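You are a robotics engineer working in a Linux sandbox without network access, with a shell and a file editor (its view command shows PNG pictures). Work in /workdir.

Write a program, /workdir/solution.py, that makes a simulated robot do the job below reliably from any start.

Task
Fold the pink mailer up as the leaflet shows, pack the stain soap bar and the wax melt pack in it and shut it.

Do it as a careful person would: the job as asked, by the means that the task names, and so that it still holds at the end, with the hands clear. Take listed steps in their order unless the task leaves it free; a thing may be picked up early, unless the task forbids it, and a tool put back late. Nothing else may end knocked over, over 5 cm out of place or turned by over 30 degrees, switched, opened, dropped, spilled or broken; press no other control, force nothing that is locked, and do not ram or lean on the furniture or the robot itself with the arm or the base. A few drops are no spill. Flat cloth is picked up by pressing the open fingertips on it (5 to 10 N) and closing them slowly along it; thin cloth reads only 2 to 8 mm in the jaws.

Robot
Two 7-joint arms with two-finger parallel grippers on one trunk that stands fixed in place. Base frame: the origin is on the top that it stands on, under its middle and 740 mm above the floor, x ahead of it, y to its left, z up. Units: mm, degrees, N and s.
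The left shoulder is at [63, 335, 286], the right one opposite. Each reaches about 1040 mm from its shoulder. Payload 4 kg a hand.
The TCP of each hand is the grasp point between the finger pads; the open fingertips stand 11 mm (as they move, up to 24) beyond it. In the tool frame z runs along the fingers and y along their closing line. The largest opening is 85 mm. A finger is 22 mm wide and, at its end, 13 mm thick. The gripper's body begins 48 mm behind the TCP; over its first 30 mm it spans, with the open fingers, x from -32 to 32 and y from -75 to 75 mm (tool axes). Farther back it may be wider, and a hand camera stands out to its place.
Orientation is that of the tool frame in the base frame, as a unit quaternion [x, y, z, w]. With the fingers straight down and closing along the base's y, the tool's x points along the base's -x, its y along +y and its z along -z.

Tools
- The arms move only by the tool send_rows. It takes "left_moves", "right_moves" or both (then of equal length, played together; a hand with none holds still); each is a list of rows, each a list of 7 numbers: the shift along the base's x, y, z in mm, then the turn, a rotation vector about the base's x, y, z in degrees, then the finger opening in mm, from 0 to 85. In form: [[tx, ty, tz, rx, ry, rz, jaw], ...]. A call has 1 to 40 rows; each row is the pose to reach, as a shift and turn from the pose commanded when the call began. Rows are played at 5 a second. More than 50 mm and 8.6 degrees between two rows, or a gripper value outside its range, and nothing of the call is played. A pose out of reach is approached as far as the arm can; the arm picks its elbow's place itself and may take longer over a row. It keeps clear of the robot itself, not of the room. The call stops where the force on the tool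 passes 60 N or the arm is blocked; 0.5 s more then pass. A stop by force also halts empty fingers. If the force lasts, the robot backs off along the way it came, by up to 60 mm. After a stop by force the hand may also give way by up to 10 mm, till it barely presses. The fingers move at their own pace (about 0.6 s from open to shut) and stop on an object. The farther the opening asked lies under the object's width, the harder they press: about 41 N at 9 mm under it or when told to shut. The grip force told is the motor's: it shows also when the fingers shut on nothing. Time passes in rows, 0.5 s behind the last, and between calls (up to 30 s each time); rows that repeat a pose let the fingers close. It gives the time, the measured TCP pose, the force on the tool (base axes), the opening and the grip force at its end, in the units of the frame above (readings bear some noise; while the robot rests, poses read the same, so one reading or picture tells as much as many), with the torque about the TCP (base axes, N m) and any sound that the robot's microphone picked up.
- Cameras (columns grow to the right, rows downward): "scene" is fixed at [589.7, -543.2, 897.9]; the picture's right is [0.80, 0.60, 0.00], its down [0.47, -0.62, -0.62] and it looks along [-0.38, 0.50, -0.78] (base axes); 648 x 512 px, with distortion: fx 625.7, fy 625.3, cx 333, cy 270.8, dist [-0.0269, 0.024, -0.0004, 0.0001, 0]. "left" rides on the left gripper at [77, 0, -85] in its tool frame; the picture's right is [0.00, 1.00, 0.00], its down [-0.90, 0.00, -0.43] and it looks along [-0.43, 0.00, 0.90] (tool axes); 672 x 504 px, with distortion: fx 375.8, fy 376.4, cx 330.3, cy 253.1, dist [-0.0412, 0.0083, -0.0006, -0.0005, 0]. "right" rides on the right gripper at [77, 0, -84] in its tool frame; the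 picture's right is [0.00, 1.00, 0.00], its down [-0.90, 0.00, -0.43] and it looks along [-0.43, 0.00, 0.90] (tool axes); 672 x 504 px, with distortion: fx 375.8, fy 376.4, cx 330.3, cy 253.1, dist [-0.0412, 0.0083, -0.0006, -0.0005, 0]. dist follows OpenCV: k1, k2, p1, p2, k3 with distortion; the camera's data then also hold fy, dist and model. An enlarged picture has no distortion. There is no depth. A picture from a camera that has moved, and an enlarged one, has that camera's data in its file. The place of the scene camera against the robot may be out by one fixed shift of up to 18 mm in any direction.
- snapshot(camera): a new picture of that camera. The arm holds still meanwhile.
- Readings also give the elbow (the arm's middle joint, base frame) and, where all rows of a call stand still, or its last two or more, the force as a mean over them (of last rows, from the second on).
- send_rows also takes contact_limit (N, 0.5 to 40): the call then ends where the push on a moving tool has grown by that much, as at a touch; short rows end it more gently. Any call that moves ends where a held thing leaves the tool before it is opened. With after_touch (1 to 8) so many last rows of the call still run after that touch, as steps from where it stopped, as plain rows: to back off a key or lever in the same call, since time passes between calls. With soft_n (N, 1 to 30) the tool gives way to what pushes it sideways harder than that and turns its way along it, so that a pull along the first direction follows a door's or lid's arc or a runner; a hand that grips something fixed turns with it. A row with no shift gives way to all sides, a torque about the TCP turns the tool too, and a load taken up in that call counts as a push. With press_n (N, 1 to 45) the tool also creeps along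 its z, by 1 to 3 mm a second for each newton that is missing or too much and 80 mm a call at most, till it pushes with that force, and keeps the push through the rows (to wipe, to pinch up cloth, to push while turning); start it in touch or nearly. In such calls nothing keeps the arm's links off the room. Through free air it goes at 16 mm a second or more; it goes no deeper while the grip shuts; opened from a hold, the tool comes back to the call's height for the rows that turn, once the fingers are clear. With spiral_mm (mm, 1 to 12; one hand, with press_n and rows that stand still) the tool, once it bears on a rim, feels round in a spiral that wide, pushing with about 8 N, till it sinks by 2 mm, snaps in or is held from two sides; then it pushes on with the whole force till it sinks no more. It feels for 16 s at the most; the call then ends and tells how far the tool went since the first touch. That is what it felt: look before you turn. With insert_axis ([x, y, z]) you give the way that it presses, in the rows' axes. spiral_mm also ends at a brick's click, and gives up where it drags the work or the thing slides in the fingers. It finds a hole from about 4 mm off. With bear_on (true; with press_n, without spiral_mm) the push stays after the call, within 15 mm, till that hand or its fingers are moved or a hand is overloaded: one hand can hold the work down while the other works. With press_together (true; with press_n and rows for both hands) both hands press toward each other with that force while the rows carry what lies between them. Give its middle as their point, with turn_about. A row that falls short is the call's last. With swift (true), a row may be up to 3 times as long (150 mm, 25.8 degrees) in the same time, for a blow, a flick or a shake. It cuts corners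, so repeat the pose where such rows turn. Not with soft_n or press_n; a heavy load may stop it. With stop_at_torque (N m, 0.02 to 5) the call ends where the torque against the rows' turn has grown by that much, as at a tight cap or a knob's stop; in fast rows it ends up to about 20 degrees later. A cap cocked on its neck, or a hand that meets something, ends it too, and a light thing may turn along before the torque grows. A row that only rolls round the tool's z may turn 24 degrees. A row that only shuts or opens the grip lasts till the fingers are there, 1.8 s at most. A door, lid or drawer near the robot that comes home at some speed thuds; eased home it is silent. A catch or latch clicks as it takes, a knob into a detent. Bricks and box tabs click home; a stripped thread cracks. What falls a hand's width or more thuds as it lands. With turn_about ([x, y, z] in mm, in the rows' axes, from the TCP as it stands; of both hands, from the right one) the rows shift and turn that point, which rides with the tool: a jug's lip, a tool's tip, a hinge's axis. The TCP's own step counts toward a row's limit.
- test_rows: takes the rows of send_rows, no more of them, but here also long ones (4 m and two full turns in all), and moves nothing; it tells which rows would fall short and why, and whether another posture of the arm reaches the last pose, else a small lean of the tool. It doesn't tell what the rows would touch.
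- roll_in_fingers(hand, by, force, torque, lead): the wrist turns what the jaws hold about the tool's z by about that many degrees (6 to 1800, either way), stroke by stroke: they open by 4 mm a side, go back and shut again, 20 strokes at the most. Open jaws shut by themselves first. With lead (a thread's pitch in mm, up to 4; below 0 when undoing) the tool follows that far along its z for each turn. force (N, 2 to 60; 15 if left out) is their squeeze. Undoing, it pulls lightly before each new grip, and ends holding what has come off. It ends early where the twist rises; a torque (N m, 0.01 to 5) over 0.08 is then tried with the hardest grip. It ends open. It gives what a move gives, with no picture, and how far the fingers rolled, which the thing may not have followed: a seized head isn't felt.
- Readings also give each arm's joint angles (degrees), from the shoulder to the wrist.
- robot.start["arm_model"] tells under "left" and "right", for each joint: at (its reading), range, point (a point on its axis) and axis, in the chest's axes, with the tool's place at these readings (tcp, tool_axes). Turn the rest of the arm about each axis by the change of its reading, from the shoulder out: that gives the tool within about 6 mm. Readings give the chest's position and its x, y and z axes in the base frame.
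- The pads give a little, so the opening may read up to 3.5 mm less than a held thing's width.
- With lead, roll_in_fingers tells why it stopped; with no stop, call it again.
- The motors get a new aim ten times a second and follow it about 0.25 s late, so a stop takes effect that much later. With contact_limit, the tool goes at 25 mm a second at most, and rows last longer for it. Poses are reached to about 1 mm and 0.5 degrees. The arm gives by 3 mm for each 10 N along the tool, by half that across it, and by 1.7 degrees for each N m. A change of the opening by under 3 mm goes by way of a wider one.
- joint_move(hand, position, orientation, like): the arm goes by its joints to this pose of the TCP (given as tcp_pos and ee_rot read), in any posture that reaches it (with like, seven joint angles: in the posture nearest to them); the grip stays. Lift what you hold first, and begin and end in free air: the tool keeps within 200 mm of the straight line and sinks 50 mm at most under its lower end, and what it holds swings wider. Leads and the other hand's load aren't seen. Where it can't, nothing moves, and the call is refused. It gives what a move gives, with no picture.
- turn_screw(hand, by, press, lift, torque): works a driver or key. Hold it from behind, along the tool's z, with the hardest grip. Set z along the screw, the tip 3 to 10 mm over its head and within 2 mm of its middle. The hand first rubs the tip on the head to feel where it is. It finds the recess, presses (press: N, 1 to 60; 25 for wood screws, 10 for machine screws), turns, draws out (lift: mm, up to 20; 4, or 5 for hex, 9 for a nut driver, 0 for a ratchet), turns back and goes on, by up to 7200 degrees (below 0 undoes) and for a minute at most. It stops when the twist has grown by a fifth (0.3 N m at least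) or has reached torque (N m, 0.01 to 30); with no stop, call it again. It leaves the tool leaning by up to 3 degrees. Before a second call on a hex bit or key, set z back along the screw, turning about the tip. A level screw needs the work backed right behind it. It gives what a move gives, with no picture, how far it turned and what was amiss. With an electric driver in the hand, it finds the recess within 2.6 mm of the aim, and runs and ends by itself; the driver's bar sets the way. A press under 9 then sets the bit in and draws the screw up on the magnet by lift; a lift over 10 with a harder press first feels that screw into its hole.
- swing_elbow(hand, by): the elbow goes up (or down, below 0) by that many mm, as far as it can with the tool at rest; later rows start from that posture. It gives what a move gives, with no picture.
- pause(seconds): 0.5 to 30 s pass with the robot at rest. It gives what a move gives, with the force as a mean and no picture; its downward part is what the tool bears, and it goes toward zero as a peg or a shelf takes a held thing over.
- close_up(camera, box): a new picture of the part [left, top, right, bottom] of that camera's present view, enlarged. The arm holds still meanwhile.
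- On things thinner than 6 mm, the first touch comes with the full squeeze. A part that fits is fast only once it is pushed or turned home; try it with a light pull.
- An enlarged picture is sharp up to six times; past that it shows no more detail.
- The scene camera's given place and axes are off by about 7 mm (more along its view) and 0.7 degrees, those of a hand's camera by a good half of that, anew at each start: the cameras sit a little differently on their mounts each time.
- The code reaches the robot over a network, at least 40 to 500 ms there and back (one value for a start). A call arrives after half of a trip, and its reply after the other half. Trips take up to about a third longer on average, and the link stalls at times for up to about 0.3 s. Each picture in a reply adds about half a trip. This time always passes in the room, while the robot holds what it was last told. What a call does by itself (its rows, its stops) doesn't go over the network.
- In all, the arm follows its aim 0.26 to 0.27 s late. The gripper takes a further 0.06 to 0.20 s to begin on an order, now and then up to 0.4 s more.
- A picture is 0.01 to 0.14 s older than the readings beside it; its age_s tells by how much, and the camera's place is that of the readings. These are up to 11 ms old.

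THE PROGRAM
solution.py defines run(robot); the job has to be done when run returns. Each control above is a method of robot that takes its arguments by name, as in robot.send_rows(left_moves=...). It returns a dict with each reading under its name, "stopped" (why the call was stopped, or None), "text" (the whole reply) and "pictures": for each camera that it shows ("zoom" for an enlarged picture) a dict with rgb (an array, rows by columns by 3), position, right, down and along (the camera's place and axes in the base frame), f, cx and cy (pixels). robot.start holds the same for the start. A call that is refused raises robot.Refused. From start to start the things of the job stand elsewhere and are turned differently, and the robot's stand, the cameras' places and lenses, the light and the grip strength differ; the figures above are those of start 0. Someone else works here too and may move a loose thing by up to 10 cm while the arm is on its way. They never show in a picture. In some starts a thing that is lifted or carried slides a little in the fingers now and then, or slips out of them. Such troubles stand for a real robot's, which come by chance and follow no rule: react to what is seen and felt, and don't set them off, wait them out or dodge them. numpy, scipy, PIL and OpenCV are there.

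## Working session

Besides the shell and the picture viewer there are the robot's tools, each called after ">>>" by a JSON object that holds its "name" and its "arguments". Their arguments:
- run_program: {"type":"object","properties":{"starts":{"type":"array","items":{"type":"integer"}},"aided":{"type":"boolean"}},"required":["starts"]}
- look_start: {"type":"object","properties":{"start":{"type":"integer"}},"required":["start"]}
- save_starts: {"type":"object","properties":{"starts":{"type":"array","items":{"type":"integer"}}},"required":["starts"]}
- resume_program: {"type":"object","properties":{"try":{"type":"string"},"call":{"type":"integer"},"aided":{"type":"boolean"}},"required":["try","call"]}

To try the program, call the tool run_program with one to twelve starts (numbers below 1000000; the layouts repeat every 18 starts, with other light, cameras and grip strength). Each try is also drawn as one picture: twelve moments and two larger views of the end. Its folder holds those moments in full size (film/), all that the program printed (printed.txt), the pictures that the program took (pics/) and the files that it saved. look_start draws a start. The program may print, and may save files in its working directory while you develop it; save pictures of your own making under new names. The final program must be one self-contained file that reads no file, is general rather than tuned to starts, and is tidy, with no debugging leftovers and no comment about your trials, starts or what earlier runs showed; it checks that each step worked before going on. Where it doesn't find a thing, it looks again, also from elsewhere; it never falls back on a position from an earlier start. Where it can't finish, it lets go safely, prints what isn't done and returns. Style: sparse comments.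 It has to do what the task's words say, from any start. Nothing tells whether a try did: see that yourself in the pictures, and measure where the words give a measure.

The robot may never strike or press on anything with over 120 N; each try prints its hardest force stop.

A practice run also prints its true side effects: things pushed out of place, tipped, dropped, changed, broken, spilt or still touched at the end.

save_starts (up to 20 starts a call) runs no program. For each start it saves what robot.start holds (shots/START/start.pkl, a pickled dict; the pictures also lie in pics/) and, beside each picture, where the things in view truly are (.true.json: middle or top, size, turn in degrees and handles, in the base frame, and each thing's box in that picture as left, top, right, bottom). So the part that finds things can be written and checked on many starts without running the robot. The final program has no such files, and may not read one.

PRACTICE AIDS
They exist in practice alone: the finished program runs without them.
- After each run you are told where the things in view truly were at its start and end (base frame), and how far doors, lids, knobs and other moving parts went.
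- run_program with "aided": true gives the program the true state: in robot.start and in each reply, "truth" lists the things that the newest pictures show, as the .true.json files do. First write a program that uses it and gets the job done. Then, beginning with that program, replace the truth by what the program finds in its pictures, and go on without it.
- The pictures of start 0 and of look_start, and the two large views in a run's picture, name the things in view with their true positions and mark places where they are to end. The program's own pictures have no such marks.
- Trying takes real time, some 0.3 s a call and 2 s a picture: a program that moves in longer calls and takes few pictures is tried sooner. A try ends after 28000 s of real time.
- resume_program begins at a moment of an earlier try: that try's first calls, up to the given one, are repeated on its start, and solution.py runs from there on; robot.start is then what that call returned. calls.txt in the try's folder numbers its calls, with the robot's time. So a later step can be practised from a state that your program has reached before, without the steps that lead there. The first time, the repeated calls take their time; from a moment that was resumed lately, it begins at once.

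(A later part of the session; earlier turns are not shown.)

>>> {"name": "run_program", "arguments": {"starts": [48,37,43,24,22,26,33,35,29], "aided": true}}

```text
start 48: the program ran to its end; ended at 1001 s after 593 calls; force stops 0; side effects: none; picture: runs/087_start48/film.png
truly, at the start (base frame, mm): pink mailer middle [192.0, -179.0, 2.0], turned 73.0 degrees; stain soap bar middle [110.0, 158.0, 10.0], turned 162.0 degrees; pink mailer inside top [189.0, -178.0, 3.0], turned 73.0 degrees; wax melt pack middle [33.0, -548.0, 10.0], turned 13.0 degrees; pink mailer right front ear middle [312.0, -89.0, 2.0], turned to -0.0 degrees (shut 90.0, open 0.0); pink mailer left front ear middle [243.0, -321.0, 2.0], turned to -0.0 degrees (shut 90.0, open 0.0); pink mailer right inner wall middle [249.0, 12.0, 2.0], turned to 0.0 degrees (shut 90.0, open 0.0); pink mailer right wall top middle [239.0, -21.0, 2.0], turned to 0.0 degrees (shut 90.0, open 0.0); pink mailer right outer wall middle [230.0, -55.0, 2.0], turned to -0.0 degrees (shut 90.0, open 0.0); pink mailer front wall middle [279.0, -205.0, 2.0], turned to 0.0 degrees (shut 90.0, open 0.0); pink mailer left inner wall middle [136.0, -370.0, 2.0], turned to 0.0 degrees (shut 90.0, open 0.0); pink mailer left wall top middle [146.0, -337.0, 2.0], turned to 0.0 degrees (shut 90.0, open 0.0); pink mailer left outer wall middle [155.0, -304.0, 2.0], turned to -0.0 degrees (shut 90.0, open 0.0)
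truly, at the end (base frame, mm): pink mailer middle [269.0, -4.0, 2.0], turned 91.0 degrees; pink mailer left wall top middle [272.0, -99.0, 64.0], turned to 92.9 degrees (shut 90.0, open 0.0); pink mailer right wall top middle [267.0, 92.0, 64.0], turned to 94.2 degrees (shut 90.0, open 0.0); pink mailer left front ear middle [305.0, -98.0, 32.0], turned to 89.5 degrees (shut 90.0, open 0.0); pink mailer left outer wall middle [272.0, -102.0, 33.0], turned to 89.6 degrees (shut 90.0, open 0.0); pink mailer right front ear middle [300.0, 92.0, 32.0], turned to 89.5 degrees (shut 90.0, open 0.0); pink mailer left lid wing middle [271.0, -91.0, 39.0], turned to 89.0 degrees (shut 90.0, open 0.0); pink mailer right outer wall middle [267.0, 95.0, 33.0], turned to 89.6 degrees (shut 90.0, open 0.0); pink mailer left inner wall middle [272.0, -95.0, 33.0], turned to 86.5 degrees (shut 90.0, open 0.0); pink mailer right lid wing middle [266.0, 84.0, 39.0], turned to 89.0 degrees (shut 90.0, open 0.0); pink mailer right inner wall middle [267.0, 88.0, 33.0], turned to 85.2 degrees (shut 90.0, open 0.0); pink mailer lid middle [269.0, -4.0, 62.0], turned to 91.1 degrees (shut 90.0, open 0.0); pink mailer front wall middle [329.0, -2.0, 33.0], turned to 89.1 degrees (shut 90.0, open 0.0); pink mailer tuck flap middle [326.0, -2.0, 32.0], turned to 88.5 degrees (shut 90.0, open 0.0); pink mailer back wall middle [211.0, -5.0, 33.0], turned to 91.2 degrees (shut 90.0, open 0.0)
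truly, parts that move: pink mailer right front ear turns from 90 (shut) to 0 (open) degrees: -0 at the start, -8.6 to 132.7 on the way, 89.5 at the end; pink mailer left front ear turns from 90 (shut) to 0 (open) degrees: -0 at the start, -8.6 to 172 on the way, 89.5 at the end; pink mailer right inner wall turns from 90 (shut) to 0 (open) degrees: 0 at the start, -1.2 to 108.6 on the way, 85.2 at the end; pink mailer right wall top turns from 90 (shut) to 0 (open) degrees: 0 at the start, -3.4 to 97.3 on the way, 94.2 at the end; pink mailer right outer wall turns from 90 (shut) to 0 (open) degrees: -0 at the start, -0.9 to 90.4 on the way, 89.6 at the end; pink mailer front wall turns from 90 (shut) to 0 (open) degrees: 0 at the start, -2.3 to 142.5 on the way, 89.1 at the end; pink mailer left inner wall turns from 90 (shut) to 0 (open) degrees: 0 at the start, -1.7 to 110.5 on the way, 86.5 at the end; pink mailer left wall top turns from 90 (shut) to 0 (open) degrees: 0 at the start, -3.8 to 94.1 on the way, 92.9 at the end
DONE 593 1000 cpu 204

start 37: the program ran to its end; ended at 1032 s after 514 calls; force stops 0; side effects: none; picture: runs/087_start37/film.png
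truly, at the start (base frame, mm): pink mailer middle [183.0, -58.0, 2.0], turned -138.0 degrees; stain soap bar middle [220.0, -491.0, 10.0], turned 170.0 degrees; pink mailer inside top [185.0, -61.0, 3.0], turned -138.0 degrees; wax melt pack middle [11.0, 214.0, 10.0], turned -128.0 degrees; leaflet middle [537.0, -120.0, 133.0], turned -95.0 degrees; pink mailer left lid wing middle [385.0, -119.0, 2.0], turned to 0.0 degrees (shut 90.0, open 0.0); pink mailer left back ear middle [333.0, -44.0, 2.0], turned to 0.0 degrees (shut 90.0, open 0.0); pink mailer left inner wall middle [332.0, 75.0, 2.0], turned to 0.0 degrees (shut 90.0, open 0.0); pink mailer left wall top middle [306.0, 52.0, 2.0], turned to 0.0 degrees (shut 90.0, open 0.0); pink mailer left outer wall middle [280.0, 29.0, 2.0], turned to -0.0 degrees (shut 90.0, open 0.0); pink mailer lid middle [302.0, -192.0, 2.0], turned to -0.0 degrees (shut 90.0, open 0.0); pink mailer tuck flap middle [359.0, -256.0, 2.0], turned to -0.0 degrees (shut 90.0, open 0.0); pink mailer back wall middle [243.0, -126.0, 2.0], turned to -0.0 degrees (shut 90.0, open 0.0)
truly, at the end (base frame, mm): pink mailer middle [294.0, 193.0, 2.0], turned 74.0 degrees; stain soap bar middle [220.0, -491.0, 10.0], turned 170.0 degrees; pink mailer inside top [290.0, 194.0, 3.0], turned 74.0 degrees; wax melt pack middle [118.0, 477.0, 10.0], turned 69.0 degrees; pink mailer left lid wing middle [199.0, 105.0, 122.0], turned to 0.3 degrees (shut 90.0, open 0.0); pink mailer right wall top middle [320.0, 285.0, 64.0], turned to 94.2 degrees (shut 90.0, open 0.0); pink mailer right lid wing middle [258.0, 318.0, 122.0], turned to 0.1 degrees (shut 90.0, open 0.0); pink mailer left inner wall middle [265.0, 88.0, 71.0], turned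 to 66.3 degrees (shut 90.0, open 0.0); pink mailer right front ear middle [354.0, 275.0, 34.0], turned to 89.5 degrees (shut 90.0, open 0.0); pink mailer tuck flap middle [221.0, 214.0, 207.0], turned to 0.0 degrees (shut 90.0, open 0.0); pink mailer right outer wall middle [321.0, 288.0, 33.0], turned to 89.5 degrees (shut 90.0, open 0.0); pink mailer right inner wall middle [319.0, 281.0, 33.0], turned to 85.2 degrees (shut 90.0, open 0.0); pink mailer lid middle [228.0, 212.0, 122.0], turned to -0.2 degrees (shut 90.0, open 0.0); pink mailer left wall top middle [257.0, 61.0, 54.0], turned to 37.0 degrees (shut 90.0, open 0.0); pink mailer right back ear middle [286.0, 294.0, 34.0], turned to 89.5 degrees (shut 90.0, open 0.0); pink mailer left back ear middle [235.0, 111.0, 34.0], turned to 88.2 degrees (shut 90.0, open 0.0)
truly, parts that move: pink mailer left lid wing turns from 90 (shut) to 0 (open) degrees: 0 at the start, 0 to 0.6 on the way, 0.3 at the end; pink mailer left back ear turns from 90 (shut) to 0 (open) degrees: 0 at the start, -10.6 to 172 on the way, 88.2 at the end; pink mailer left inner wall turns from 90 (shut) to 0 (open) degrees: 0 at the start, 0 to 111.8 on the way, 66.3 at the end; pink mailer left wall top turns from 90 (shut) to 0 (open) degrees: 0 at the start, -3.7 to 99.1 on the way, 37 at the end; pink mailer left outer wall turns from 90 (shut) to 0 (open) degrees: -0 at the start, -0.2 to 90.3 on the way, 51.5 at the end; pink mailer lid turns from 90 (shut) to 0 (open) degrees: -0 at the start, -0.4 to 7 on the way, -0.2 at the end; pink mailer tuck flap turns from 90 (shut) to 0 (open) degrees: -0 at the start, -0 to 0.1 on the way, 0 at the end; pink mailer back wall turns from 90 (shut) to 0 (open) degrees: -0 at the start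, -0.1 to 142.5 on the way, 85.5 at the end
Not done from rolling the side walls on: a side sprang open.

start 43: the program ran to its end; ended at 821 s after 386 calls; force stops 1, the hardest at 60 N; side effects: none; picture: runs/087_start43/film.png
truly, at the start (base frame, mm): pink mailer middle [45.0, 167.0, 2.0], turned -93.0 degrees; stain soap bar middle [143.0, -221.0, 10.0], turned -158.0 degrees; pink mailer inside top [49.0, 167.0, 3.0], turned -93.0 degrees; wax melt pack middle [239.0, 470.0, 10.0], turned -9.0 degrees; pink mailer tuck flap middle [310.0, 154.0, 2.0], turned to -0.0 degrees (shut 90.0, open 0.0); leaflet middle [435.0, 266.0, 133.0], turned -88.0 degrees; pink mailer right lid wing middle [220.0, 48.0, 2.0], turned to 0.0 degrees (shut 90.0, open 0.0); pink mailer lid middle [225.0, 158.0, 2.0], turned to -0.0 degrees (shut 90.0, open 0.0); pink mailer right back ear middle [128.0, 42.0, 2.0], turned to 0.0 degrees (shut 90.0, open 0.0); pink mailer left lid wing middle [231.0, 268.0, 2.0], turned to 0.0 degrees (shut 90.0, open 0.0); pink mailer back wall middle [136.0, 163.0, 2.0], turned to -0.0 degrees (shut 90.0, open 0.0); pen pot middle [530.0, 750.0, 49.0], turned -82.0 degrees; pink mailer left back ear middle [141.0, 284.0, 2.0], turned to 0.0 degrees (shut 90.0, open 0.0); pink mailer right outer wall middle [39.0, 37.0, 2.0], turned to -0.0 degrees (shut 90.0, open 0.0); pink mailer right wall top middle [37.0, 2.0, 2.0], turned to 0.0 degrees (shut 90.0, open 0.0); pink mailer right inner wall middle [35.0, -32.0, 2.0], turned to 0.0 degrees (shut 90.0, open 0.0)
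truly, at the end (base frame, mm): pink mailer middle [33.0, 101.0, 2.0], turned -152.0 degrees; pink mailer inside top [35.0, 97.0, 3.0], turned -152.0 degrees; wax melt pack middle [239.0, 470.0, 10.0], turned -9.0 degrees; pink mailer front wall middle [-9.0, 181.0, 2.0], turned to -0.0 degrees (shut 90.0, open 0.0); pink mailer back wall middle [75.0, 20.0, 2.0], turned to 0.0 degrees (shut 90.0, open 0.0); pink mailer left outer wall middle [148.0, 161.0, 2.0], turned to 0.0 degrees (shut 90.0, open 0.0); pink mailer left back ear middle [182.0, 78.0, 2.0], turned to 0.1 degrees (shut 90.0, open 0.0); pink mailer right front ear middle [-116.0, 123.0, 2.0], turned to 0.2 degrees (shut 90.0, open 0.0); pink mailer left wall top middle [179.0, 178.0, 2.0], turned to -0.1 degrees (shut 90.0, open 0.0); pink mailer left front ear middle [99.0, 236.0, 2.0], turned to 0.0 degrees (shut 90.0, open 0.0); pink mailer lid middle [117.0, -58.0, 2.0], turned to 0.0 degrees (shut 90.0, open 0.0); pink mailer left inner wall middle [209.0, 194.0, 2.0], turned to -0.0 degrees (shut 90.0, open 0.0); pink mailer left lid wing middle [215.0, -7.0, 2.0], turned to 1.2 degrees (shut 90.0, open 0.0); pink mailer right outer wall middle [-82.0, 40.0, 2.0], turned to 0.5 degrees (shut 90.0, open 0.0); pink mailer right back ear middle [-33.0, -35.0, 2.0], turned to 0.7 degrees (shut 90.0, open 0.0); pink mailer right wall top middle [-113.0, 24.0, 2.0], turned to -0.1 degrees (shut 90.0, open 0.0)
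truly, parts that move: pink mailer tuck flap turns from 90 (shut) to 0 (open) degrees: -0 at the start, -0 to 0.1 on the way, 0.1 at the end; pink mailer right lid wing turns from 90 (shut) to 0 (open) degrees: 0 at the start, 0 to 0.7 on the way, 0.7 at the end; pink mailer lid turns from 90 (shut) to 0 (open) degrees: -0 at the start, -0.1 to -0 on the way, 0 at the end; pink mailer right back ear turns from 90 (shut) to 0 (open) degrees: 0 at the start, 0 to 0.7 on the way, 0.7 at the end; pink mailer left lid wing turns from 90 (shut) to 0 (open) degrees: 0 at the start, 0 to 1.4 on the way, 1.2 at the end; pink mailer back wall turns from 90 (shut) to 0 (open) degrees: -0 at the start, -0 to 0.1 on the way, 0 at the end; pink mailer left back ear turns from 90 (shut) to 0 (open) degrees: 0 at the start, 0 to 0.1 on the way, 0.1 at the end; pink mailer right outer wall turns from 90 (shut) to 0 (open) degrees: -0 at the start, -0 to 0.5 on the way, 0.5 at the end
Not done from raising the front and the back wall on: the right hand was stopped (stopped in row 8 (left hand): the force on the tool passed its limit at 60 N (the readings are from after the stop); the commanded pose is now the measured one).

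start 24: the program ran to its end; ended at 528 s after 283 calls; force stops 0; side effects: none; picture: runs/087_start24/film.png
truly, at the start (base frame, mm): pink mailer middle [258.0, -432.0, 2.0], turned -47.0 degrees; stain soap bar middle [497.0, -503.0, 10.0], turned 24.0 degrees; pink mailer inside top [261.0, -429.0, 3.0], turned -47.0 degrees; wax melt pack middle [120.0, -111.0, 10.0], turned 130.0 degrees; leaflet middle [583.0, -130.0, 133.0], turned -38.0 degrees; pink mailer right inner wall middle [394.0, -577.0, 2.0], turned to 0.0 degrees (shut 90.0, open 0.0); pink mailer right back ear middle [406.0, -459.0, 2.0], turned to 0.0 degrees (shut 90.0, open 0.0); pink mailer right wall top middle [371.0, -552.0, 2.0], turned to 0.0 degrees (shut 90.0, open 0.0); pink mailer right lid wing middle [465.0, -389.0, 2.0], turned to 0.0 degrees (shut 90.0, open 0.0); pink mailer right outer wall middle [347.0, -526.0, 2.0], turned to -0.0 degrees (shut 90.0, open 0.0); pink mailer tuck flap middle [451.0, -250.0, 2.0], turned to -0.0 degrees (shut 90.0, open 0.0); pink mailer left lid wing middle [314.0, -228.0, 2.0], turned to 0.0 degrees (shut 90.0, open 0.0); pink mailer right front ear middle [276.0, -581.0, 2.0], turned to -0.0 degrees (shut 90.0, open 0.0); pink mailer lid middle [389.0, -309.0, 2.0], turned to -0.0 degrees (shut 90.0, open 0.0); pink mailer back wall middle [324.0, -369.0, 2.0], turned to -0.0 degrees (shut 90.0, open 0.0); pink mailer left back ear middle [240.0, -282.0, 2.0], turned to 0.0 degrees (shut 90.0, open 0.0)
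truly, at the end (base frame, mm): pink mailer middle [304.0, -381.0, 2.0], turned 122.0 degrees; stain soap bar middle [267.0, -25.0, 10.0], turned 81.0 degrees; pink mailer inside top [301.0, -383.0, 3.0], turned 122.0 degrees; wax melt pack middle [89.0, 105.0, 10.0], turned -177.0 degrees; pink mailer left inner wall middle [409.0, -550.0, 2.0], turned to 0.4 degrees (shut 90.0, open 0.0); pink mailer left front ear middle [398.0, -445.0, 39.0], turned to 69.9 degrees (shut 90.0, open 0.0); pink mailer left wall top middle [391.0, -521.0, 2.0], turned to -0.4 degrees (shut 90.0, open 0.0); pink mailer left lid wing middle [273.0, -530.0, 113.0], turned to 0.4 degrees (shut 90.0, open 0.0); pink mailer left back ear middle [318.0, -496.0, 39.0], turned to 66.3 degrees (shut 90.0, open 0.0); pink mailer left outer wall middle [372.0, -491.0, 2.0], turned to 0.0 degrees (shut 90.0, open 0.0); pink mailer right lid wing middle [156.0, -343.0, 113.0], turned to 0.3 degrees (shut 90.0, open 0.0); pink mailer right front ear middle [299.0, -241.0, 30.0], turned to -0.2 degrees (shut 90.0, open 0.0); pink mailer right inner wall middle [199.0, -212.0, 2.0], turned to 1.0 degrees (shut 90.0, open 0.0); pink mailer right wall top middle [217.0, -241.0, 2.0], turned to -1.1 degrees (shut 90.0, open 0.0); pink mailer lid middle [215.0, -437.0, 113.0], turned to 0.5 degrees (shut 90.0, open 0.0); pink mailer front wall middle [364.0, -344.0, 31.0], turned to 69.1 degrees (shut 90.0, open 0.0)
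truly, parts that move: pink mailer right inner wall turns from 90 (shut) to 0 (open) degrees: 0 at the start, 0 to 1.4 on the way, 1 at the end; pink mailer right back ear turns from 90 (shut) to 0 (open) degrees: 0 at the start, -12.5 to 0.6 on the way, -2.3 at the end; pink mailer right wall top turns from 90 (shut) to 0 (open) degrees: 0 at the start, -1.2 to 0 on the way, -1.1 at the end; pink mailer right lid wing turns from 90 (shut) to 0 (open) degrees: 0 at the start, 0 to 0.4 on the way, 0.3 at the end; pink mailer right outer wall turns from 90 (shut) to 0 (open) degrees: -0 at the start, -0.6 to 0.6 on the way, 0.1 at the end; pink mailer tuck flap turns from 90 (shut) to 0 (open) degrees: -0 at the start, -0 to 0.2 on the way, 0.2 at the end; pink mailer left lid wing turns from 90 (shut) to 0 (open) degrees: 0 at the start, 0 to 0.5 on the way, 0.4 at the end; pink mailer right front ear turns from 90 (shut) to 0 (open) degrees: -0 at the start, -9.2 to -0 on the way, -0.2 at the end
Not done from turning the ears in on: there was no free way for the left hand.

start 22: the program ran to its end; ended at 963 s after 510 calls; force stops 0; side effects: none; picture: runs/087_start22/film.png
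truly, at the start (base frame, mm): pink mailer middle [209.0, 98.0, 2.0], turned 72.0 degrees; stain soap bar middle [224.0, 435.0, 10.0], turned 175.0 degrees; pink mailer inside top [205.0, 99.0, 3.0], turned 72.0 degrees; wax melt pack middle [269.0, -300.0, 10.0], turned -173.0 degrees; pink mailer left front ear middle [258.0, -44.0, 2.0], turned to -0.0 degrees (shut 90.0, open 0.0); pink mailer front wall middle [295.0, 71.0, 2.0], turned to 0.0 degrees (shut 90.0, open 0.0); pink mailer left outer wall middle [170.0, -26.0, 2.0], turned to -0.0 degrees (shut 90.0, open 0.0); pink mailer left wall top middle [159.0, -59.0, 2.0], turned to 0.0 degrees (shut 90.0, open 0.0); pink mailer right front ear middle [331.0, 187.0, 2.0], turned to -0.0 degrees (shut 90.0, open 0.0); pink mailer left inner wall middle [149.0, -92.0, 2.0], turned to 0.0 degrees (shut 90.0, open 0.0); pink mailer right inner wall middle [269.0, 288.0, 2.0], turned to 0.0 degrees (shut 90.0, open 0.0); pink mailer right outer wall middle [248.0, 222.0, 2.0], turned to -0.0 degrees (shut 90.0, open 0.0); pink mailer left back ear middle [88.0, 9.0, 2.0], turned to 0.0 degrees (shut 90.0, open 0.0); pink mailer right wall top middle [259.0, 255.0, 2.0], turned to 0.0 degrees (shut 90.0, open 0.0); pink mailer back wall middle [123.0, 125.0, 2.0], turned to -0.0 degrees (shut 90.0, open 0.0)
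truly, at the end (base frame, mm): stain soap bar middle [297.0, 22.0, 13.0], turned -174.0 degrees; wax melt pack middle [300.0, -50.0, 13.0], turned -176.0 degrees; pink mailer left wall top middle [305.0, -111.0, 64.0], turned to 93.2 degrees (shut 90.0, open 0.0); pink mailer right wall top middle [294.0, 79.0, 64.0], turned to 94.7 degrees (shut 90.0, open 0.0); pink mailer left front ear middle [340.0, -109.0, 34.0], turned to 89.5 degrees (shut 90.0, open 0.0); pink mailer left outer wall middle [305.0, -114.0, 33.0], turned to 89.6 degrees (shut 90.0, open 0.0); pink mailer right front ear middle [329.0, 81.0, 34.0], turned to 89.5 degrees (shut 90.0, open 0.0); pink mailer left lid wing middle [304.0, -103.0, 39.0], turned to 89.0 degrees (shut 90.0, open 0.0); pink mailer left inner wall middle [305.0, -107.0, 33.0], turned to 86.1 degrees (shut 90.0, open 0.0); pink mailer right outer wall middle [294.0, 83.0, 33.0], turned to 89.6 degrees (shut 90.0, open 0.0); pink mailer right lid wing middle [294.0, 71.0, 39.0], turned to 89.0 degrees (shut 90.0, open 0.0); pink mailer right inner wall middle [294.0, 75.0, 33.0], turned to 84.7 degrees (shut 90.0, open 0.0); pink mailer lid middle [299.0, -16.0, 62.0], turned to 91.1 degrees (shut 90.0, open 0.0); pink mailer tuck flap middle [356.0, -13.0, 32.0], turned to 88.4 degrees (shut 90.0, open 0.0); pink mailer front wall middle [361.0, -12.0, 33.0], turned to 85.2 degrees (shut 90.0, open 0.0); pink mailer back wall middle [241.0, -19.0, 33.0], turned to 91.2 degrees (shut 90.0, open 0.0)
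truly, parts that move: pink mailer left front ear turns from 90 (shut) to 0 (open) degrees: -0 at the start, -8.2 to 172 on the way, 89.5 at the end; pink mailer front wall turns from 90 (shut) to 0 (open) degrees: 0 at the start, -1.3 to 142.2 on the way, 85.2 at the end; pink mailer left outer wall turns from 90 (shut) to 0 (open) degrees: -0 at the start, -0.2 to 90.4 on the way, 89.6 at the end; pink mailer left wall top turns from 90 (shut) to 0 (open) degrees: 0 at the start, -3.6 to 94.3 on the way, 93.2 at the end; pink mailer right front ear turns from 90 (shut) to 0 (open) degrees: -0 at the start, -8.3 to 131.5 on the way, 89.5 at the end; pink mailer left inner wall turns from 90 (shut) to 0 (open) degrees: 0 at the start, -6.9 to 109.7 on the way, 86.1 at the end; pink mailer right inner wall turns from 90 (shut) to 0 (open) degrees: 0 at the start, -15.5 to 108.9 on the way, 84.7 at the end; pink mailer right outer wall turns from 90 (shut) to 0 (open) degrees: -0 at the start, -0.1 to 90.4 on the way, 89.6 at the end
DONE 510 962 cpu 173

start 26: the program ran to its end; ended at 905 s after 517 calls; force stops 0; side effects: none; picture: runs/087_start26/film.png
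truly, at the start (base frame, mm): pink mailer middle [192.0, 155.0, 2.0], turned 69.0 degrees; stain soap bar middle [170.0, 616.0, 10.0], turned 94.0 degrees; pink mailer inside top [189.0, 156.0, 3.0], turned 69.0 degrees; wax melt pack middle [290.0, -133.0, 10.0], turned 52.0 degrees; pink mailer front wall middle [277.0, 123.0, 2.0], turned to 0.0 degrees (shut 90.0, open 0.0); pink mailer left front ear middle [232.0, 10.0, 2.0], turned to -0.0 degrees (shut 90.0, open 0.0); pink mailer right front ear middle [319.0, 236.0, 2.0], turned to -0.0 degrees (shut 90.0, open 0.0); pink mailer left outer wall middle [146.0, 34.0, 2.0], turned to -0.0 degrees (shut 90.0, open 0.0); pink mailer left wall top middle [133.0, 1.0, 2.0], turned to 0.0 degrees (shut 90.0, open 0.0); pink mailer left inner wall middle [121.0, -31.0, 2.0], turned to 0.0 degrees (shut 90.0, open 0.0); pink mailer right outer wall middle [239.0, 276.0, 2.0], turned to -0.0 degrees (shut 90.0, open 0.0); pink mailer right wall top middle [252.0, 309.0, 2.0], turned to 0.0 degrees (shut 90.0, open 0.0); pink mailer back wall middle [108.0, 188.0, 2.0], turned to -0.0 degrees (shut 90.0, open 0.0); pink mailer left back ear middle [66.0, 74.0, 2.0], turned to 0.0 degrees (shut 90.0, open 0.0); pink mailer right inner wall middle [264.0, 341.0, 2.0], turned to 0.0 degrees (shut 90.0, open 0.0); pink mailer right back ear middle [153.0, 300.0, 2.0], turned to 0.0 degrees (shut 90.0, open 0.0)
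truly, at the end (base frame, mm): pink mailer middle [302.0, -16.0, 2.0], turned 93.0 degrees; stain soap bar middle [299.0, 28.0, 13.0], turned 4.0 degrees; pink mailer left wall top middle [306.0, -112.0, 64.0], turned to 93.9 degrees (shut 90.0, open 0.0); pink mailer right wall top middle [297.0, 79.0, 64.0], turned to 93.8 degrees (shut 90.0, open 0.0); pink mailer left front ear middle [342.0, -110.0, 34.0], turned to 89.5 degrees (shut 90.0, open 0.0); pink mailer right front ear middle [332.0, 80.0, 34.0], turned to 89.5 degrees (shut 90.0, open 0.0); pink mailer left outer wall middle [307.0, -115.0, 33.0], turned to 89.6 degrees (shut 90.0, open 0.0); pink mailer left lid wing middle [306.0, -104.0, 39.0], turned to 89.0 degrees (shut 90.0, open 0.0); pink mailer right outer wall middle [297.0, 82.0, 33.0], turned to 89.6 degrees (shut 90.0, open 0.0); pink mailer left inner wall middle [306.0, -108.0, 33.0], turned to 85.4 degrees (shut 90.0, open 0.0); pink mailer right lid wing middle [297.0, 71.0, 39.0], turned to 89.0 degrees (shut 90.0, open 0.0); pink mailer right inner wall middle [297.0, 75.0, 33.0], turned to 85.5 degrees (shut 90.0, open 0.0); pink mailer lid middle [301.0, -16.0, 62.0], turned to 91.1 degrees (shut 90.0, open 0.0); pink mailer tuck flap middle [358.0, -14.0, 32.0], turned to 88.4 degrees (shut 90.0, open 0.0); pink mailer front wall middle [363.0, -13.0, 33.0], turned to 85.1 degrees (shut 90.0, open 0.0); pink mailer back wall middle [243.0, -19.0, 33.0], turned to 91.2 degrees (shut 90.0, open 0.0)
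truly, parts that move: pink mailer front wall turns from 90 (shut) to 0 (open) degrees: 0 at the start, -1.4 to 142.1 on the way, 85.1 at the end; pink mailer left front ear turns from 90 (shut) to 0 (open) degrees: -0 at the start, -8.1 to 172 on the way, 89.5 at the end; pink mailer right front ear turns from 90 (shut) to 0 (open) degrees: -0 at the start, -8.1 to 132.5 on the way, 89.5 at the end; pink mailer left outer wall turns from 90 (shut) to 0 (open) degrees: -0 at the start, -0.1 to 90.4 on the way, 89.6 at the end; pink mailer left wall top turns from 90 (shut) to 0 (open) degrees: 0 at the start, -3.5 to 95.9 on the way, 93.9 at the end; pink mailer left inner wall turns from 90 (shut) to 0 (open) degrees: 0 at the start, -5.7 to 109.8 on the way, 85.4 at the end; pink mailer right outer wall turns from 90 (shut) to 0 (open) degrees: -0 at the start, -0.1 to 90.4 on the way, 89.6 at the end; pink mailer right wall top turns from 90 (shut) to 0 (open) degrees: 0 at the start, -3.7 to 95.4 on the way, 93.8 at the end
DONE 517 904 cpu 167

start 33: the program ran to its end; ended at 976 s after 525 calls; force stops 0; side effects: none; picture: runs/087_start33/film.png
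truly, at the start (base frame, mm): pink mailer middle [216.0, -235.0, 2.0], turned 76.0 degrees; stain soap bar middle [263.0, 157.0, 10.0], turned 77.0 degrees; pink mailer inside top [212.0, -234.0, 3.0], turned 76.0 degrees; wax melt pack middle [119.0, -629.0, 10.0], turned -144.0 degrees; pink mailer right front ear middle [332.0, -139.0, 2.0], turned to -0.0 degrees (shut 90.0, open 0.0); pink mailer right inner wall middle [264.0, -42.0, 2.0], turned to 0.0 degrees (shut 90.0, open 0.0); pink mailer right wall top middle [256.0, -75.0, 2.0], turned to 0.0 degrees (shut 90.0, open 0.0); pink mailer front wall middle [304.0, -257.0, 2.0], turned to 0.0 degrees (shut 90.0, open 0.0); pink mailer right outer wall middle [248.0, -109.0, 2.0], turned to -0.0 degrees (shut 90.0, open 0.0); pen pot middle [-280.0, -800.0, 49.0], turned 98.0 degrees
truly, at the end (base frame, mm): pink mailer middle [289.0, -23.0, 2.0], turned 90.0 degrees; stain soap bar middle [284.0, 22.0, 13.0], turned -178.0 degrees; pink mailer left wall top middle [289.0, -118.0, 64.0], turned to 92.6 degrees (shut 90.0, open 0.0); pink mailer right wall top middle [289.0, 73.0, 64.0], turned to 94.2 degrees (shut 90.0, open 0.0); pink mailer left front ear middle [324.0, -118.0, 34.0], turned to 89.6 degrees (shut 90.0, open 0.0); pink mailer left outer wall middle [289.0, -121.0, 33.0], turned to 89.6 degrees (shut 90.0, open 0.0); pink mailer right front ear middle [324.0, 73.0, 34.0], turned to 89.5 degrees (shut 90.0, open 0.0); pink mailer left lid wing middle [289.0, -110.0, 39.0], turned to 89.0 degrees (shut 90.0, open 0.0); pink mailer left inner wall middle [289.0, -114.0, 33.0], turned to 86.7 degrees (shut 90.0, open 0.0); pink mailer right outer wall middle [289.0, 76.0, 33.0],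 turned to 89.6 degrees (shut 90.0, open 0.0); pink mailer right lid wing middle [288.0, 65.0, 39.0], turned to 89.0 degrees (shut 90.0, open 0.0); pink mailer right inner wall middle [289.0, 69.0, 33.0], turned to 85.2 degrees (shut 90.0, open 0.0); pink mailer lid middle [289.0, -23.0, 62.0], turned to 91.1 degrees (shut 90.0, open 0.0); pink mailer front wall middle [350.0, -22.0, 33.0], turned to 85.5 degrees (shut 90.0, open 0.0); pink mailer tuck flap middle [345.0, -22.0, 32.0], turned to 88.4 degrees (shut 90.0, open 0.0); pink mailer back wall middle [231.0, -23.0, 33.0], turned to 91.2 degrees (shut 90.0, open 0.0)
truly, parts that move: pink mailer right front ear turns from 90 (shut) to 0 (open) degrees: -0 at the start, -8.9 to 130.5 on the way, 89.5 at the end; pink mailer right inner wall turns from 90 (shut) to 0 (open) degrees: 0 at the start, -4.9 to 109.4 on the way, 85.2 at the end; pink mailer right wall top turns from 90 (shut) to 0 (open) degrees: 0 at the start, -5.3 to 103.9 on the way, 94.2 at the end; pink mailer front wall turns from 90 (shut) to 0 (open) degrees: 0 at the start, -1 to 142.7 on the way, 85.5 at the end; pink mailer right outer wall turns from 90 (shut) to 0 (open) degrees: -0 at the start, -0.1 to 90.4 on the way, 89.6 at the end; pink mailer left inner wall turns from 90 (shut) to 0 (open) degrees: 0 at the start, 0 to 110.9 on the way, 86.7 at the end; pink mailer right back ear turns from 90 (shut) to 0 (open) degrees: 0 at the start, -11.7 to 131.9 on the way, 89.5 at the end; pink mailer back wall turns from 90 (shut) to 0 (open) degrees: -0 at the start, -1.3 to 143.1 on the way, 91.2 at the end
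DONE 525 975 cpu 169

start 35: the program ran to its end; ended at 1343 s after 673 calls; force stops 2, the hardest at 60 N; side effects: none; picture: runs/087_start35/film.png
truly, at the start (base frame, mm): pink mailer middle [56.0, -164.0, 2.0], turned -89.0 degrees; stain soap bar middle [229.0, -372.0, 10.0], turned 148.0 degrees; pink mailer inside top [60.0, -164.0, 3.0], turned -89.0 degrees; wax melt pack middle [190.0, 110.0, 10.0], turned 89.0 degrees; leaflet middle [528.0, -122.0, 133.0], turned -97.0 degrees; pink mailer tuck flap middle [321.0, -158.0, 2.0], turned to -0.0 degrees (shut 90.0, open 0.0); pink mailer right lid wing middle [238.0, -270.0, 2.0], turned to 0.0 degrees (shut 90.0, open 0.0); pink mailer left lid wing middle [234.0, -50.0, 2.0], turned to 0.0 degrees (shut 90.0, open 0.0); pink mailer lid middle [235.0, -160.0, 2.0], turned to -0.0 degrees (shut 90.0, open 0.0); pink mailer right back ear middle [148.0, -283.0, 2.0], turned to 0.0 degrees (shut 90.0, open 0.0)
truly, at the end (base frame, mm): wax melt pack middle [149.0, 493.0, 10.0], turned -65.0 degrees
truly, parts that move: pink mailer tuck flap turns from 90 (shut) to 0 (open) degrees: -0 at the start, -0 to 0.2 on the way, 0.1 at the end; pink mailer right lid wing turns from 90 (shut) to 0 (open) degrees: 0 at the start, 0 to 1 on the way, 0.6 at the end; pink mailer left lid wing turns from 90 (shut) to 0 (open) degrees: 0 at the start, -1.4 to 1.4 on the way, -1.2 at the end; pink mailer lid turns from 90 (shut) to 0 (open) degrees: -0 at the start, -0.5 to 5.4 on the way, -0.4 at the end; pink mailer right back ear turns from 90 (shut) to 0 (open) degrees: 0 at the start, -9.5 to 134.3 on the way, 89.5 at the end; pink mailer left back ear turns from 90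 (shut) to 0 (open) degrees: 0 at the start, -9.5 to 172 on the way, 89.5 at the end; pink mailer back wall turns from 90 (shut) to 0 (open) degrees: -0 at the start, -0.1 to 141.8 on the way, 86.9 at the end; pink mailer left outer wall turns from 90 (shut) to 0 (open) degrees: -0 at the start, -0.7 to 90.4 on the way, 89.6 at the end
Not done from packing the goods on: the stain soap bar was not found.

start 29: the program ran to its end; ended at 854 s after 505 calls; force stops 0; side effects: none; picture: runs/087_start29/film.png
truly, at the start (base frame, mm): pink mailer middle [505.0, 193.0, 2.0], turned 56.0 degrees; stain soap bar middle [678.0, 457.0, 10.0], turned 158.0 degrees; pink mailer inside top [502.0, 195.0, 3.0], turned 56.0 degrees; wax melt pack middle [310.0, -65.0, 10.0], turned 175.0 degrees; pink mailer right lid wing middle [418.0, 385.0, 2.0], turned to 0.0 degrees (shut 90.0, open 0.0); leaflet middle [300.0, 555.0, 133.0], turned 42.0 degrees; pink mailer right back ear middle [500.0, 343.0, 2.0], turned to 0.0 degrees (shut 90.0, open 0.0); pink mailer left inner wall middle [393.0, 28.0, 2.0], turned to 0.0 degrees (shut 90.0, open 0.0); pink mailer left wall top middle [412.0, 57.0, 2.0], turned to 0.0 degrees (shut 90.0, open 0.0); pink mailer left outer wall middle [432.0, 85.0, 2.0], turned to -0.0 degrees (shut 90.0, open 0.0); pink mailer right wall top middle [598.0, 329.0, 2.0], turned to 0.0 degrees (shut 90.0, open 0.0); pink mailer right inner wall middle [617.0, 357.0, 2.0], turned to 0.0 degrees (shut 90.0, open 0.0); pink mailer right outer wall middle [578.0, 300.0, 2.0], turned to -0.0 degrees (shut 90.0, open 0.0); pink mailer left front ear middle [511.0, 42.0, 2.0], turned to -0.0 degrees (shut 90.0, open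 0.0); pink mailer lid middle [357.0, 294.0, 2.0], turned to -0.0 degrees (shut 90.0, open 0.0); pink mailer back wall middle [430.0, 244.0, 2.0], turned to -0.0 degrees (shut 90.0, open 0.0)
truly, at the end (base frame, mm): pink mailer middle [311.0, 26.0, 2.0], turned 91.0 degrees; stain soap bar middle [306.0, 70.0, 13.0], turned 2.0 degrees; pink mailer left wall top middle [313.0, -69.0, 64.0], turned to 92.4 degrees (shut 90.0, open 0.0); pink mailer right wall top middle [309.0, 122.0, 64.0], turned to 94.2 degrees (shut 90.0, open 0.0); pink mailer left front ear middle [348.0, -68.0, 34.0], turned to 89.5 degrees (shut 90.0, open 0.0); pink mailer right front ear middle [345.0, 122.0, 34.0], turned to 89.5 degrees (shut 90.0, open 0.0); pink mailer left outer wall middle [313.0, -72.0, 33.0], turned to 89.6 degrees (shut 90.0, open 0.0); pink mailer left lid wing middle [312.0, -61.0, 39.0], turned to 89.0 degrees (shut 90.0, open 0.0); pink mailer right outer wall middle [309.0, 125.0, 33.0], turned to 89.6 degrees (shut 90.0, open 0.0); pink mailer left inner wall middle [313.0, -65.0, 33.0], turned to 86.9 degrees (shut 90.0, open 0.0); pink mailer right lid wing middle [309.0, 114.0, 39.0], turned to 89.0 degrees (shut 90.0, open 0.0); pink mailer right inner wall middle [309.0, 118.0, 33.0], turned to 85.2 degrees (shut 90.0, open 0.0); pink mailer lid middle [311.0, 26.0, 62.0], turned to 91.1 degrees (shut 90.0, open 0.0); pink mailer front wall middle [373.0, 27.0, 33.0], turned to 85.2 degrees (shut 90.0, open 0.0); pink mailer tuck flap middle [367.0, 27.0, 32.0], turned to 88.4 degrees (shut 90.0, open 0.0); pink mailer back wall middle [253.0, 25.0, 33.0], turned to 91.2 degrees (shut 90.0, open 0.0)
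truly, parts that move: pink mailer right lid wing turns from 90 (shut) to 0 (open) degrees: 0 at the start, 0 to 103.4 on the way, 89 at the end; pink mailer right back ear turns from 90 (shut) to 0 (open) degrees: 0 at the start, -11.7 to 132.9 on the way, 89.5 at the end; pink mailer left inner wall turns from 90 (shut) to 0 (open) degrees: 0 at the start, 0 to 109.9 on the way, 86.9 at the end; pink mailer left wall top turns from 90 (shut) to 0 (open) degrees: 0 at the start, -3.5 to 97.1 on the way, 92.4 at the end; pink mailer left outer wall turns from 90 (shut) to 0 (open) degrees: -0 at the start, -0.1 to 90.5 on the way, 89.6 at the end; pink mailer right wall top turns from 90 (shut) to 0 (open) degrees: 0 at the start, -3.8 to 100.3 on the way, 94.2 at the end; pink mailer right inner wall turns from 90 (shut) to 0 (open) degrees: 0 at the start, 0 to 110.9 on the way, 85.2 at the end; pink mailer right outer wall turns from 90 (shut) to 0 (open) degrees: -0 at the start, -0.1 to 90.4 on the way, 89.6 at the end
DONE 505 854 cpu 173
```

```bash
cd /workdir; cat sm.sh lg.sh; N=22 ./sm.sh 087
```

```text
#!/bin/bash
# sm.sh RUN : troubles of each start
cd /workdir; for D in $(ls -d runs/$1_* | sort -V); do echo "--- $D"; awk '/^######/{step=$2" "$3" "$NF; next} /LETGO|FAILED|CRASH|DONE|PLAN|stopped|thud|False spare|short by/ || (/ == / && ($5 ~ /q0\.[0-6]/)) {if(step){print "["step"]"; step=""}; print}' $D/log.txt | sed -e "s/[]'[]//g" -e 's/\.0,/,/g' | cut -c1-${W:-170} | head -${N:-14}; done
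#!/bin/bash
# lg.sh RUNGLOB [from-pattern] [n]
cd /workdir; D=$(ls -d runs/$1 | tail -1); echo $D
sed -n "/${2:-.}/,\$p" $D/log.txt | head -${3:-60} | sed -e "${Q:-s/ q\[[^]]*\]//}" -e 's/\.[0-9]\([],]\)/\1/g' -e 's/-0\([],]\)/0\1/g' -e 's/ e\[0,0,0\]//' -e 's/ F\[0,0,0\]//' -e 's/ tip/ /' | cut -c1-${W:-150}
--- runs/087_start22
PLAN cpu 50 77 {walls: (300, 0, 90, 0), ears: (300, 0, 90, 0), sides: (300, 0, 90, 0), tilt: (360, 119, 101, 6), bend: (284, 12, 91, 14), shut: (284, 12, 91, 8)}
pack wax 395
    "stopped in row 6 (right hand): the force on the tool changed by as much as was asked; the commanded pose now lies on the rows line, as far along as the tool got"
shut  473
DONE
--- runs/087_start24
PLAN cpu 44 130 {walls: (358, -350, 135, 1), ears: (309, -383, 122, 1), sides: (346, -306, 135, 0), tilt: (480, -431, 102, 163), bend: (259, -259, 85, 1), shut: (332, -37
turn_ears left 233
   route l False spare 68 -7 37 rows 36 top 143 cpu 0.6
LETGO 242 there was no free way for the left hand turn_ears, fold_ears, travel, travel, require
turn_ears left 249
   route l False spare 68 -8 37 rows 36 top 143 cpu 0.6
LETGO 257 there was no free way for the left hand turn_ears, fold_ears, travel, travel, require
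turn_ears left 264
   route l False spare 68 -6 38 rows 36 top 143 cpu 0.6
LETGO 272 there was no free way for the left hand turn_ears, fold_ears, travel, travel, require
FAILED there was no free way for the left hand
LETGO 279 there was no free way for the left hand fold, fold, fold, logged, turn_ears, fold_ears, travel, travel, require
--- runs/087_start26
PLAN cpu 45 77 {walls: (300, 0, 90, 0), ears: (300, 0, 90, 0), sides: (300, 0, 90, 0), tilt: (374, 109, 99, 6), bend: (284, 12, 91, 14), shut: (284, 12, 91, 8)}
shut  480
DONE
--- runs/087_start29
PLAN cpu 48 78 {walls: (308, 37, 86, 0), ears: (308, 37, 86, 2), sides: (308, 37, 86, 1), tilt: (427, 55, 86, 2), bend: (308, 37, 95, 12), shut: (308, 37, 95, 12)}
shut  470
DONE
--- runs/087_start33
PLAN cpu 44 77 {walls: (300, 0, 90, 0), ears: (300, 0, 90, 0), sides: (300, 0, 90, 0), tilt: (360, 119, 101, 6), bend: (284, 12, 91, 14), shut: (284, 12, 91, 8)}
shut  490
DONE
--- runs/087_start35
PLAN cpu 52 92 {walls: (305, 205, 79, 0), ears: (284, 224, 73, 2), sides: (290, 210, 79, 54), tilt: (302, 197, 115, 85), bend: (279, 87, 90, 20), shut: (279, 87, 90, 40)}
raise_front  101
    stopped in row 7 (left hand): the force on the tool passed its limit at 60 N (the readings are from after the stop); the commanded pose is now the measured one
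    stopped in row 5 (right hand): the force on the tool passed its limit at 60 N (the readings are from after the stop); the commanded pose is now the measured one
pack stain 545
LETGO 552 the stain soap bar was not caught pack, pick, require
pack stain 566
  == #590 green 264,51,540 q0.33 s0.6 err18.9,0.8 0.5 tilt0 
LETGO 590 the stain soap bar is not in the mailer pack, require
  == #602 green 283,46,181 q0.45 s0.6 err0.4,6.3 0.6 tilt0 
  == #613 green 625,175,225 q0.00 s10.0 err-342,-123.0 45.0 tilt0 
  == #617 green 265,-900,250 q0.00 s10.0 err18,952.0 70.0 tilt0 
  == #624 green 430,145,250 q0.00 s10.0  
  == #633 green -50,350,315 q0.00 s10.0  
  == #642 green 283,50,182 q0.49 s1.4 err0.2,1.7 2.0 tilt0 
  == #654 green 266,52,361 q0.30 s1.2 err16.7,-0.1 0.6 tilt0 
  == #664 green 273,77,359 q0.28 s3.0 err10.3,-25.2 -1.0 tilt0 
  == #669 green 415,215,180 q0.00 s10.0  
FAILED the stain soap bar was not found
LETGO 669 the stain soap bar was not found pack, require, run, steps, handle, handle, seek
--- runs/087_start37
PLAN cpu 52 87 {walls: (305, 203, 79, 0), ears: (284, 220, 74, 3), sides: (293, 206, 79, 49), tilt: (318, 166, 108, 89), bend: (285, 91, 91, 20), shut: (285, 91, 91, 9)}
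second_side right 388
LETGO 449 a side sprang open second_side, lock_side, require
second_side right 456
LETGO 476 a side sprang open second_side, lock_side, require
second_side right 483
LETGO 503 a side sprang open second_side, lock_side, require
FAILED a side sprang open
LETGO 510 a side sprang open fold, fold, fold, logged, second_side, lock_side, require
--- runs/087_start43
  == #82 purple 238,472,351 q0.65 s0.4 err-1.6,2.0 -0.4 tilt0 
PLAN cpu 47 117 {walls: (318, -229, 92, 0), ears: (306, -254, 92, 48), sides: (307, -254, 103, 1), tilt: (322, -221, 56, 1), bend: (276, -193, 100, 20), shut: (304, -320,
clear stain 82
  == #98 green 573,-11,14 q0.45 s0.5 err0.5,0.4 0.3 tilt0 
LETGO 98 the stain soap bar was lost clear, park, require
  == #111 green 572,-13,194 q0.50 s0.6 err-0.8,-0.4 0.3 tilt0 
raise_front  111
    "right hand out of reach, approached as far as the arm can: row 6 (row 6: the arm would meet the robots body; short by 5.0 mm and 0.0 degrees)"
    "right hand out of reach, approached as far as the arm can: row 2 (row 2: the arm would meet the robots body; short by 8.0 mm and 0.0 degrees)"
    "right hand out of reach, approached as far as the arm can: row 2 (row 2: the arm would meet the robots body; short by 6.0 mm and 0.0 degrees)"
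    "right hand out of reach, approached as far as the arm can: row 2 (row 2: the arm would meet the robots body; short by 3.0 mm and 0.0 degrees)"
    "right hand out of reach, approached as far as the arm can: row 1 (row 1: the arm would meet the robots body; short by 4.0 mm and 0.0 degrees)"
    "right hand out of reach, approached as far as the arm can: row 2 (row 2: the arm would meet the robots body; short by 6.0 mm and 0.0 degrees)"
    "right hand out of reach, approached as far as the arm can: row 2 (row 2: the arm would meet the robots body; short by 5.0 mm and 0.0 degrees)"
    "right hand out of reach, approached as far as the arm can: row 1 (row 1: the arm would meet the robots body; short by 5.0 mm and 0.0 degrees)"
    "right hand out of reach, approached as far as the arm can: row 1 (row 1: the arm would meet the robots body; short by 4.0 mm and 0.0 degrees)"
    "right hand out of reach, approached as far as the arm can: row 1 (row 1: the arm would meet the robots body; short by 6.0 mm and 0.0 degrees)"
    "right hand out of reach, approached as far as the arm can: row 2 (row 2: the arm would meet the robots body; short by 5.0 mm and 0.0 degrees)"
    "right hand out of reach, approached as far as the arm can: row 1 (row 1: the arm would meet the robots body; short by 5.0 mm and 0.0 degrees)"
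    "right hand out of reach, approached as far as the arm can: row 2 (row 2: the arm would meet the robots body; short by 6.0 mm and 0.0 degrees)"
    "right hand out of reach, approached as far as the arm can: row 2 (row 2: the arm would meet the robots body; short by 7.0 mm and 0.0 degrees)"
    "right hand out of reach, approached as far as the arm can: row 2 (row 2: the arm would meet the robots body; short by 5.0 mm and 0.0 degrees)"
--- runs/087_start48
PLAN cpu 44 92 {walls: (293, 0, 90, 0), ears: (293, 0, 90, 0), sides: (293, 0, 90, 0), tilt: (256, -78, 20, 20), bend: (272, 1, 90, 16), shut: (273, 1, 90, 108)}
clear stain 80
    stopped in row 10 (left hand): the held thing left the tool; the commanded pose is now the measured one
LETGO 93 the left hand did not get to its place (stopped in row 10 (left hand): the held thing left the tool; clear, park, travel, require
pack stain 444
  == #467 green 260,32,179 q0.62 s0.5 err10.1,0.1 -0.2 tilt0 
shut  558
DONE
```

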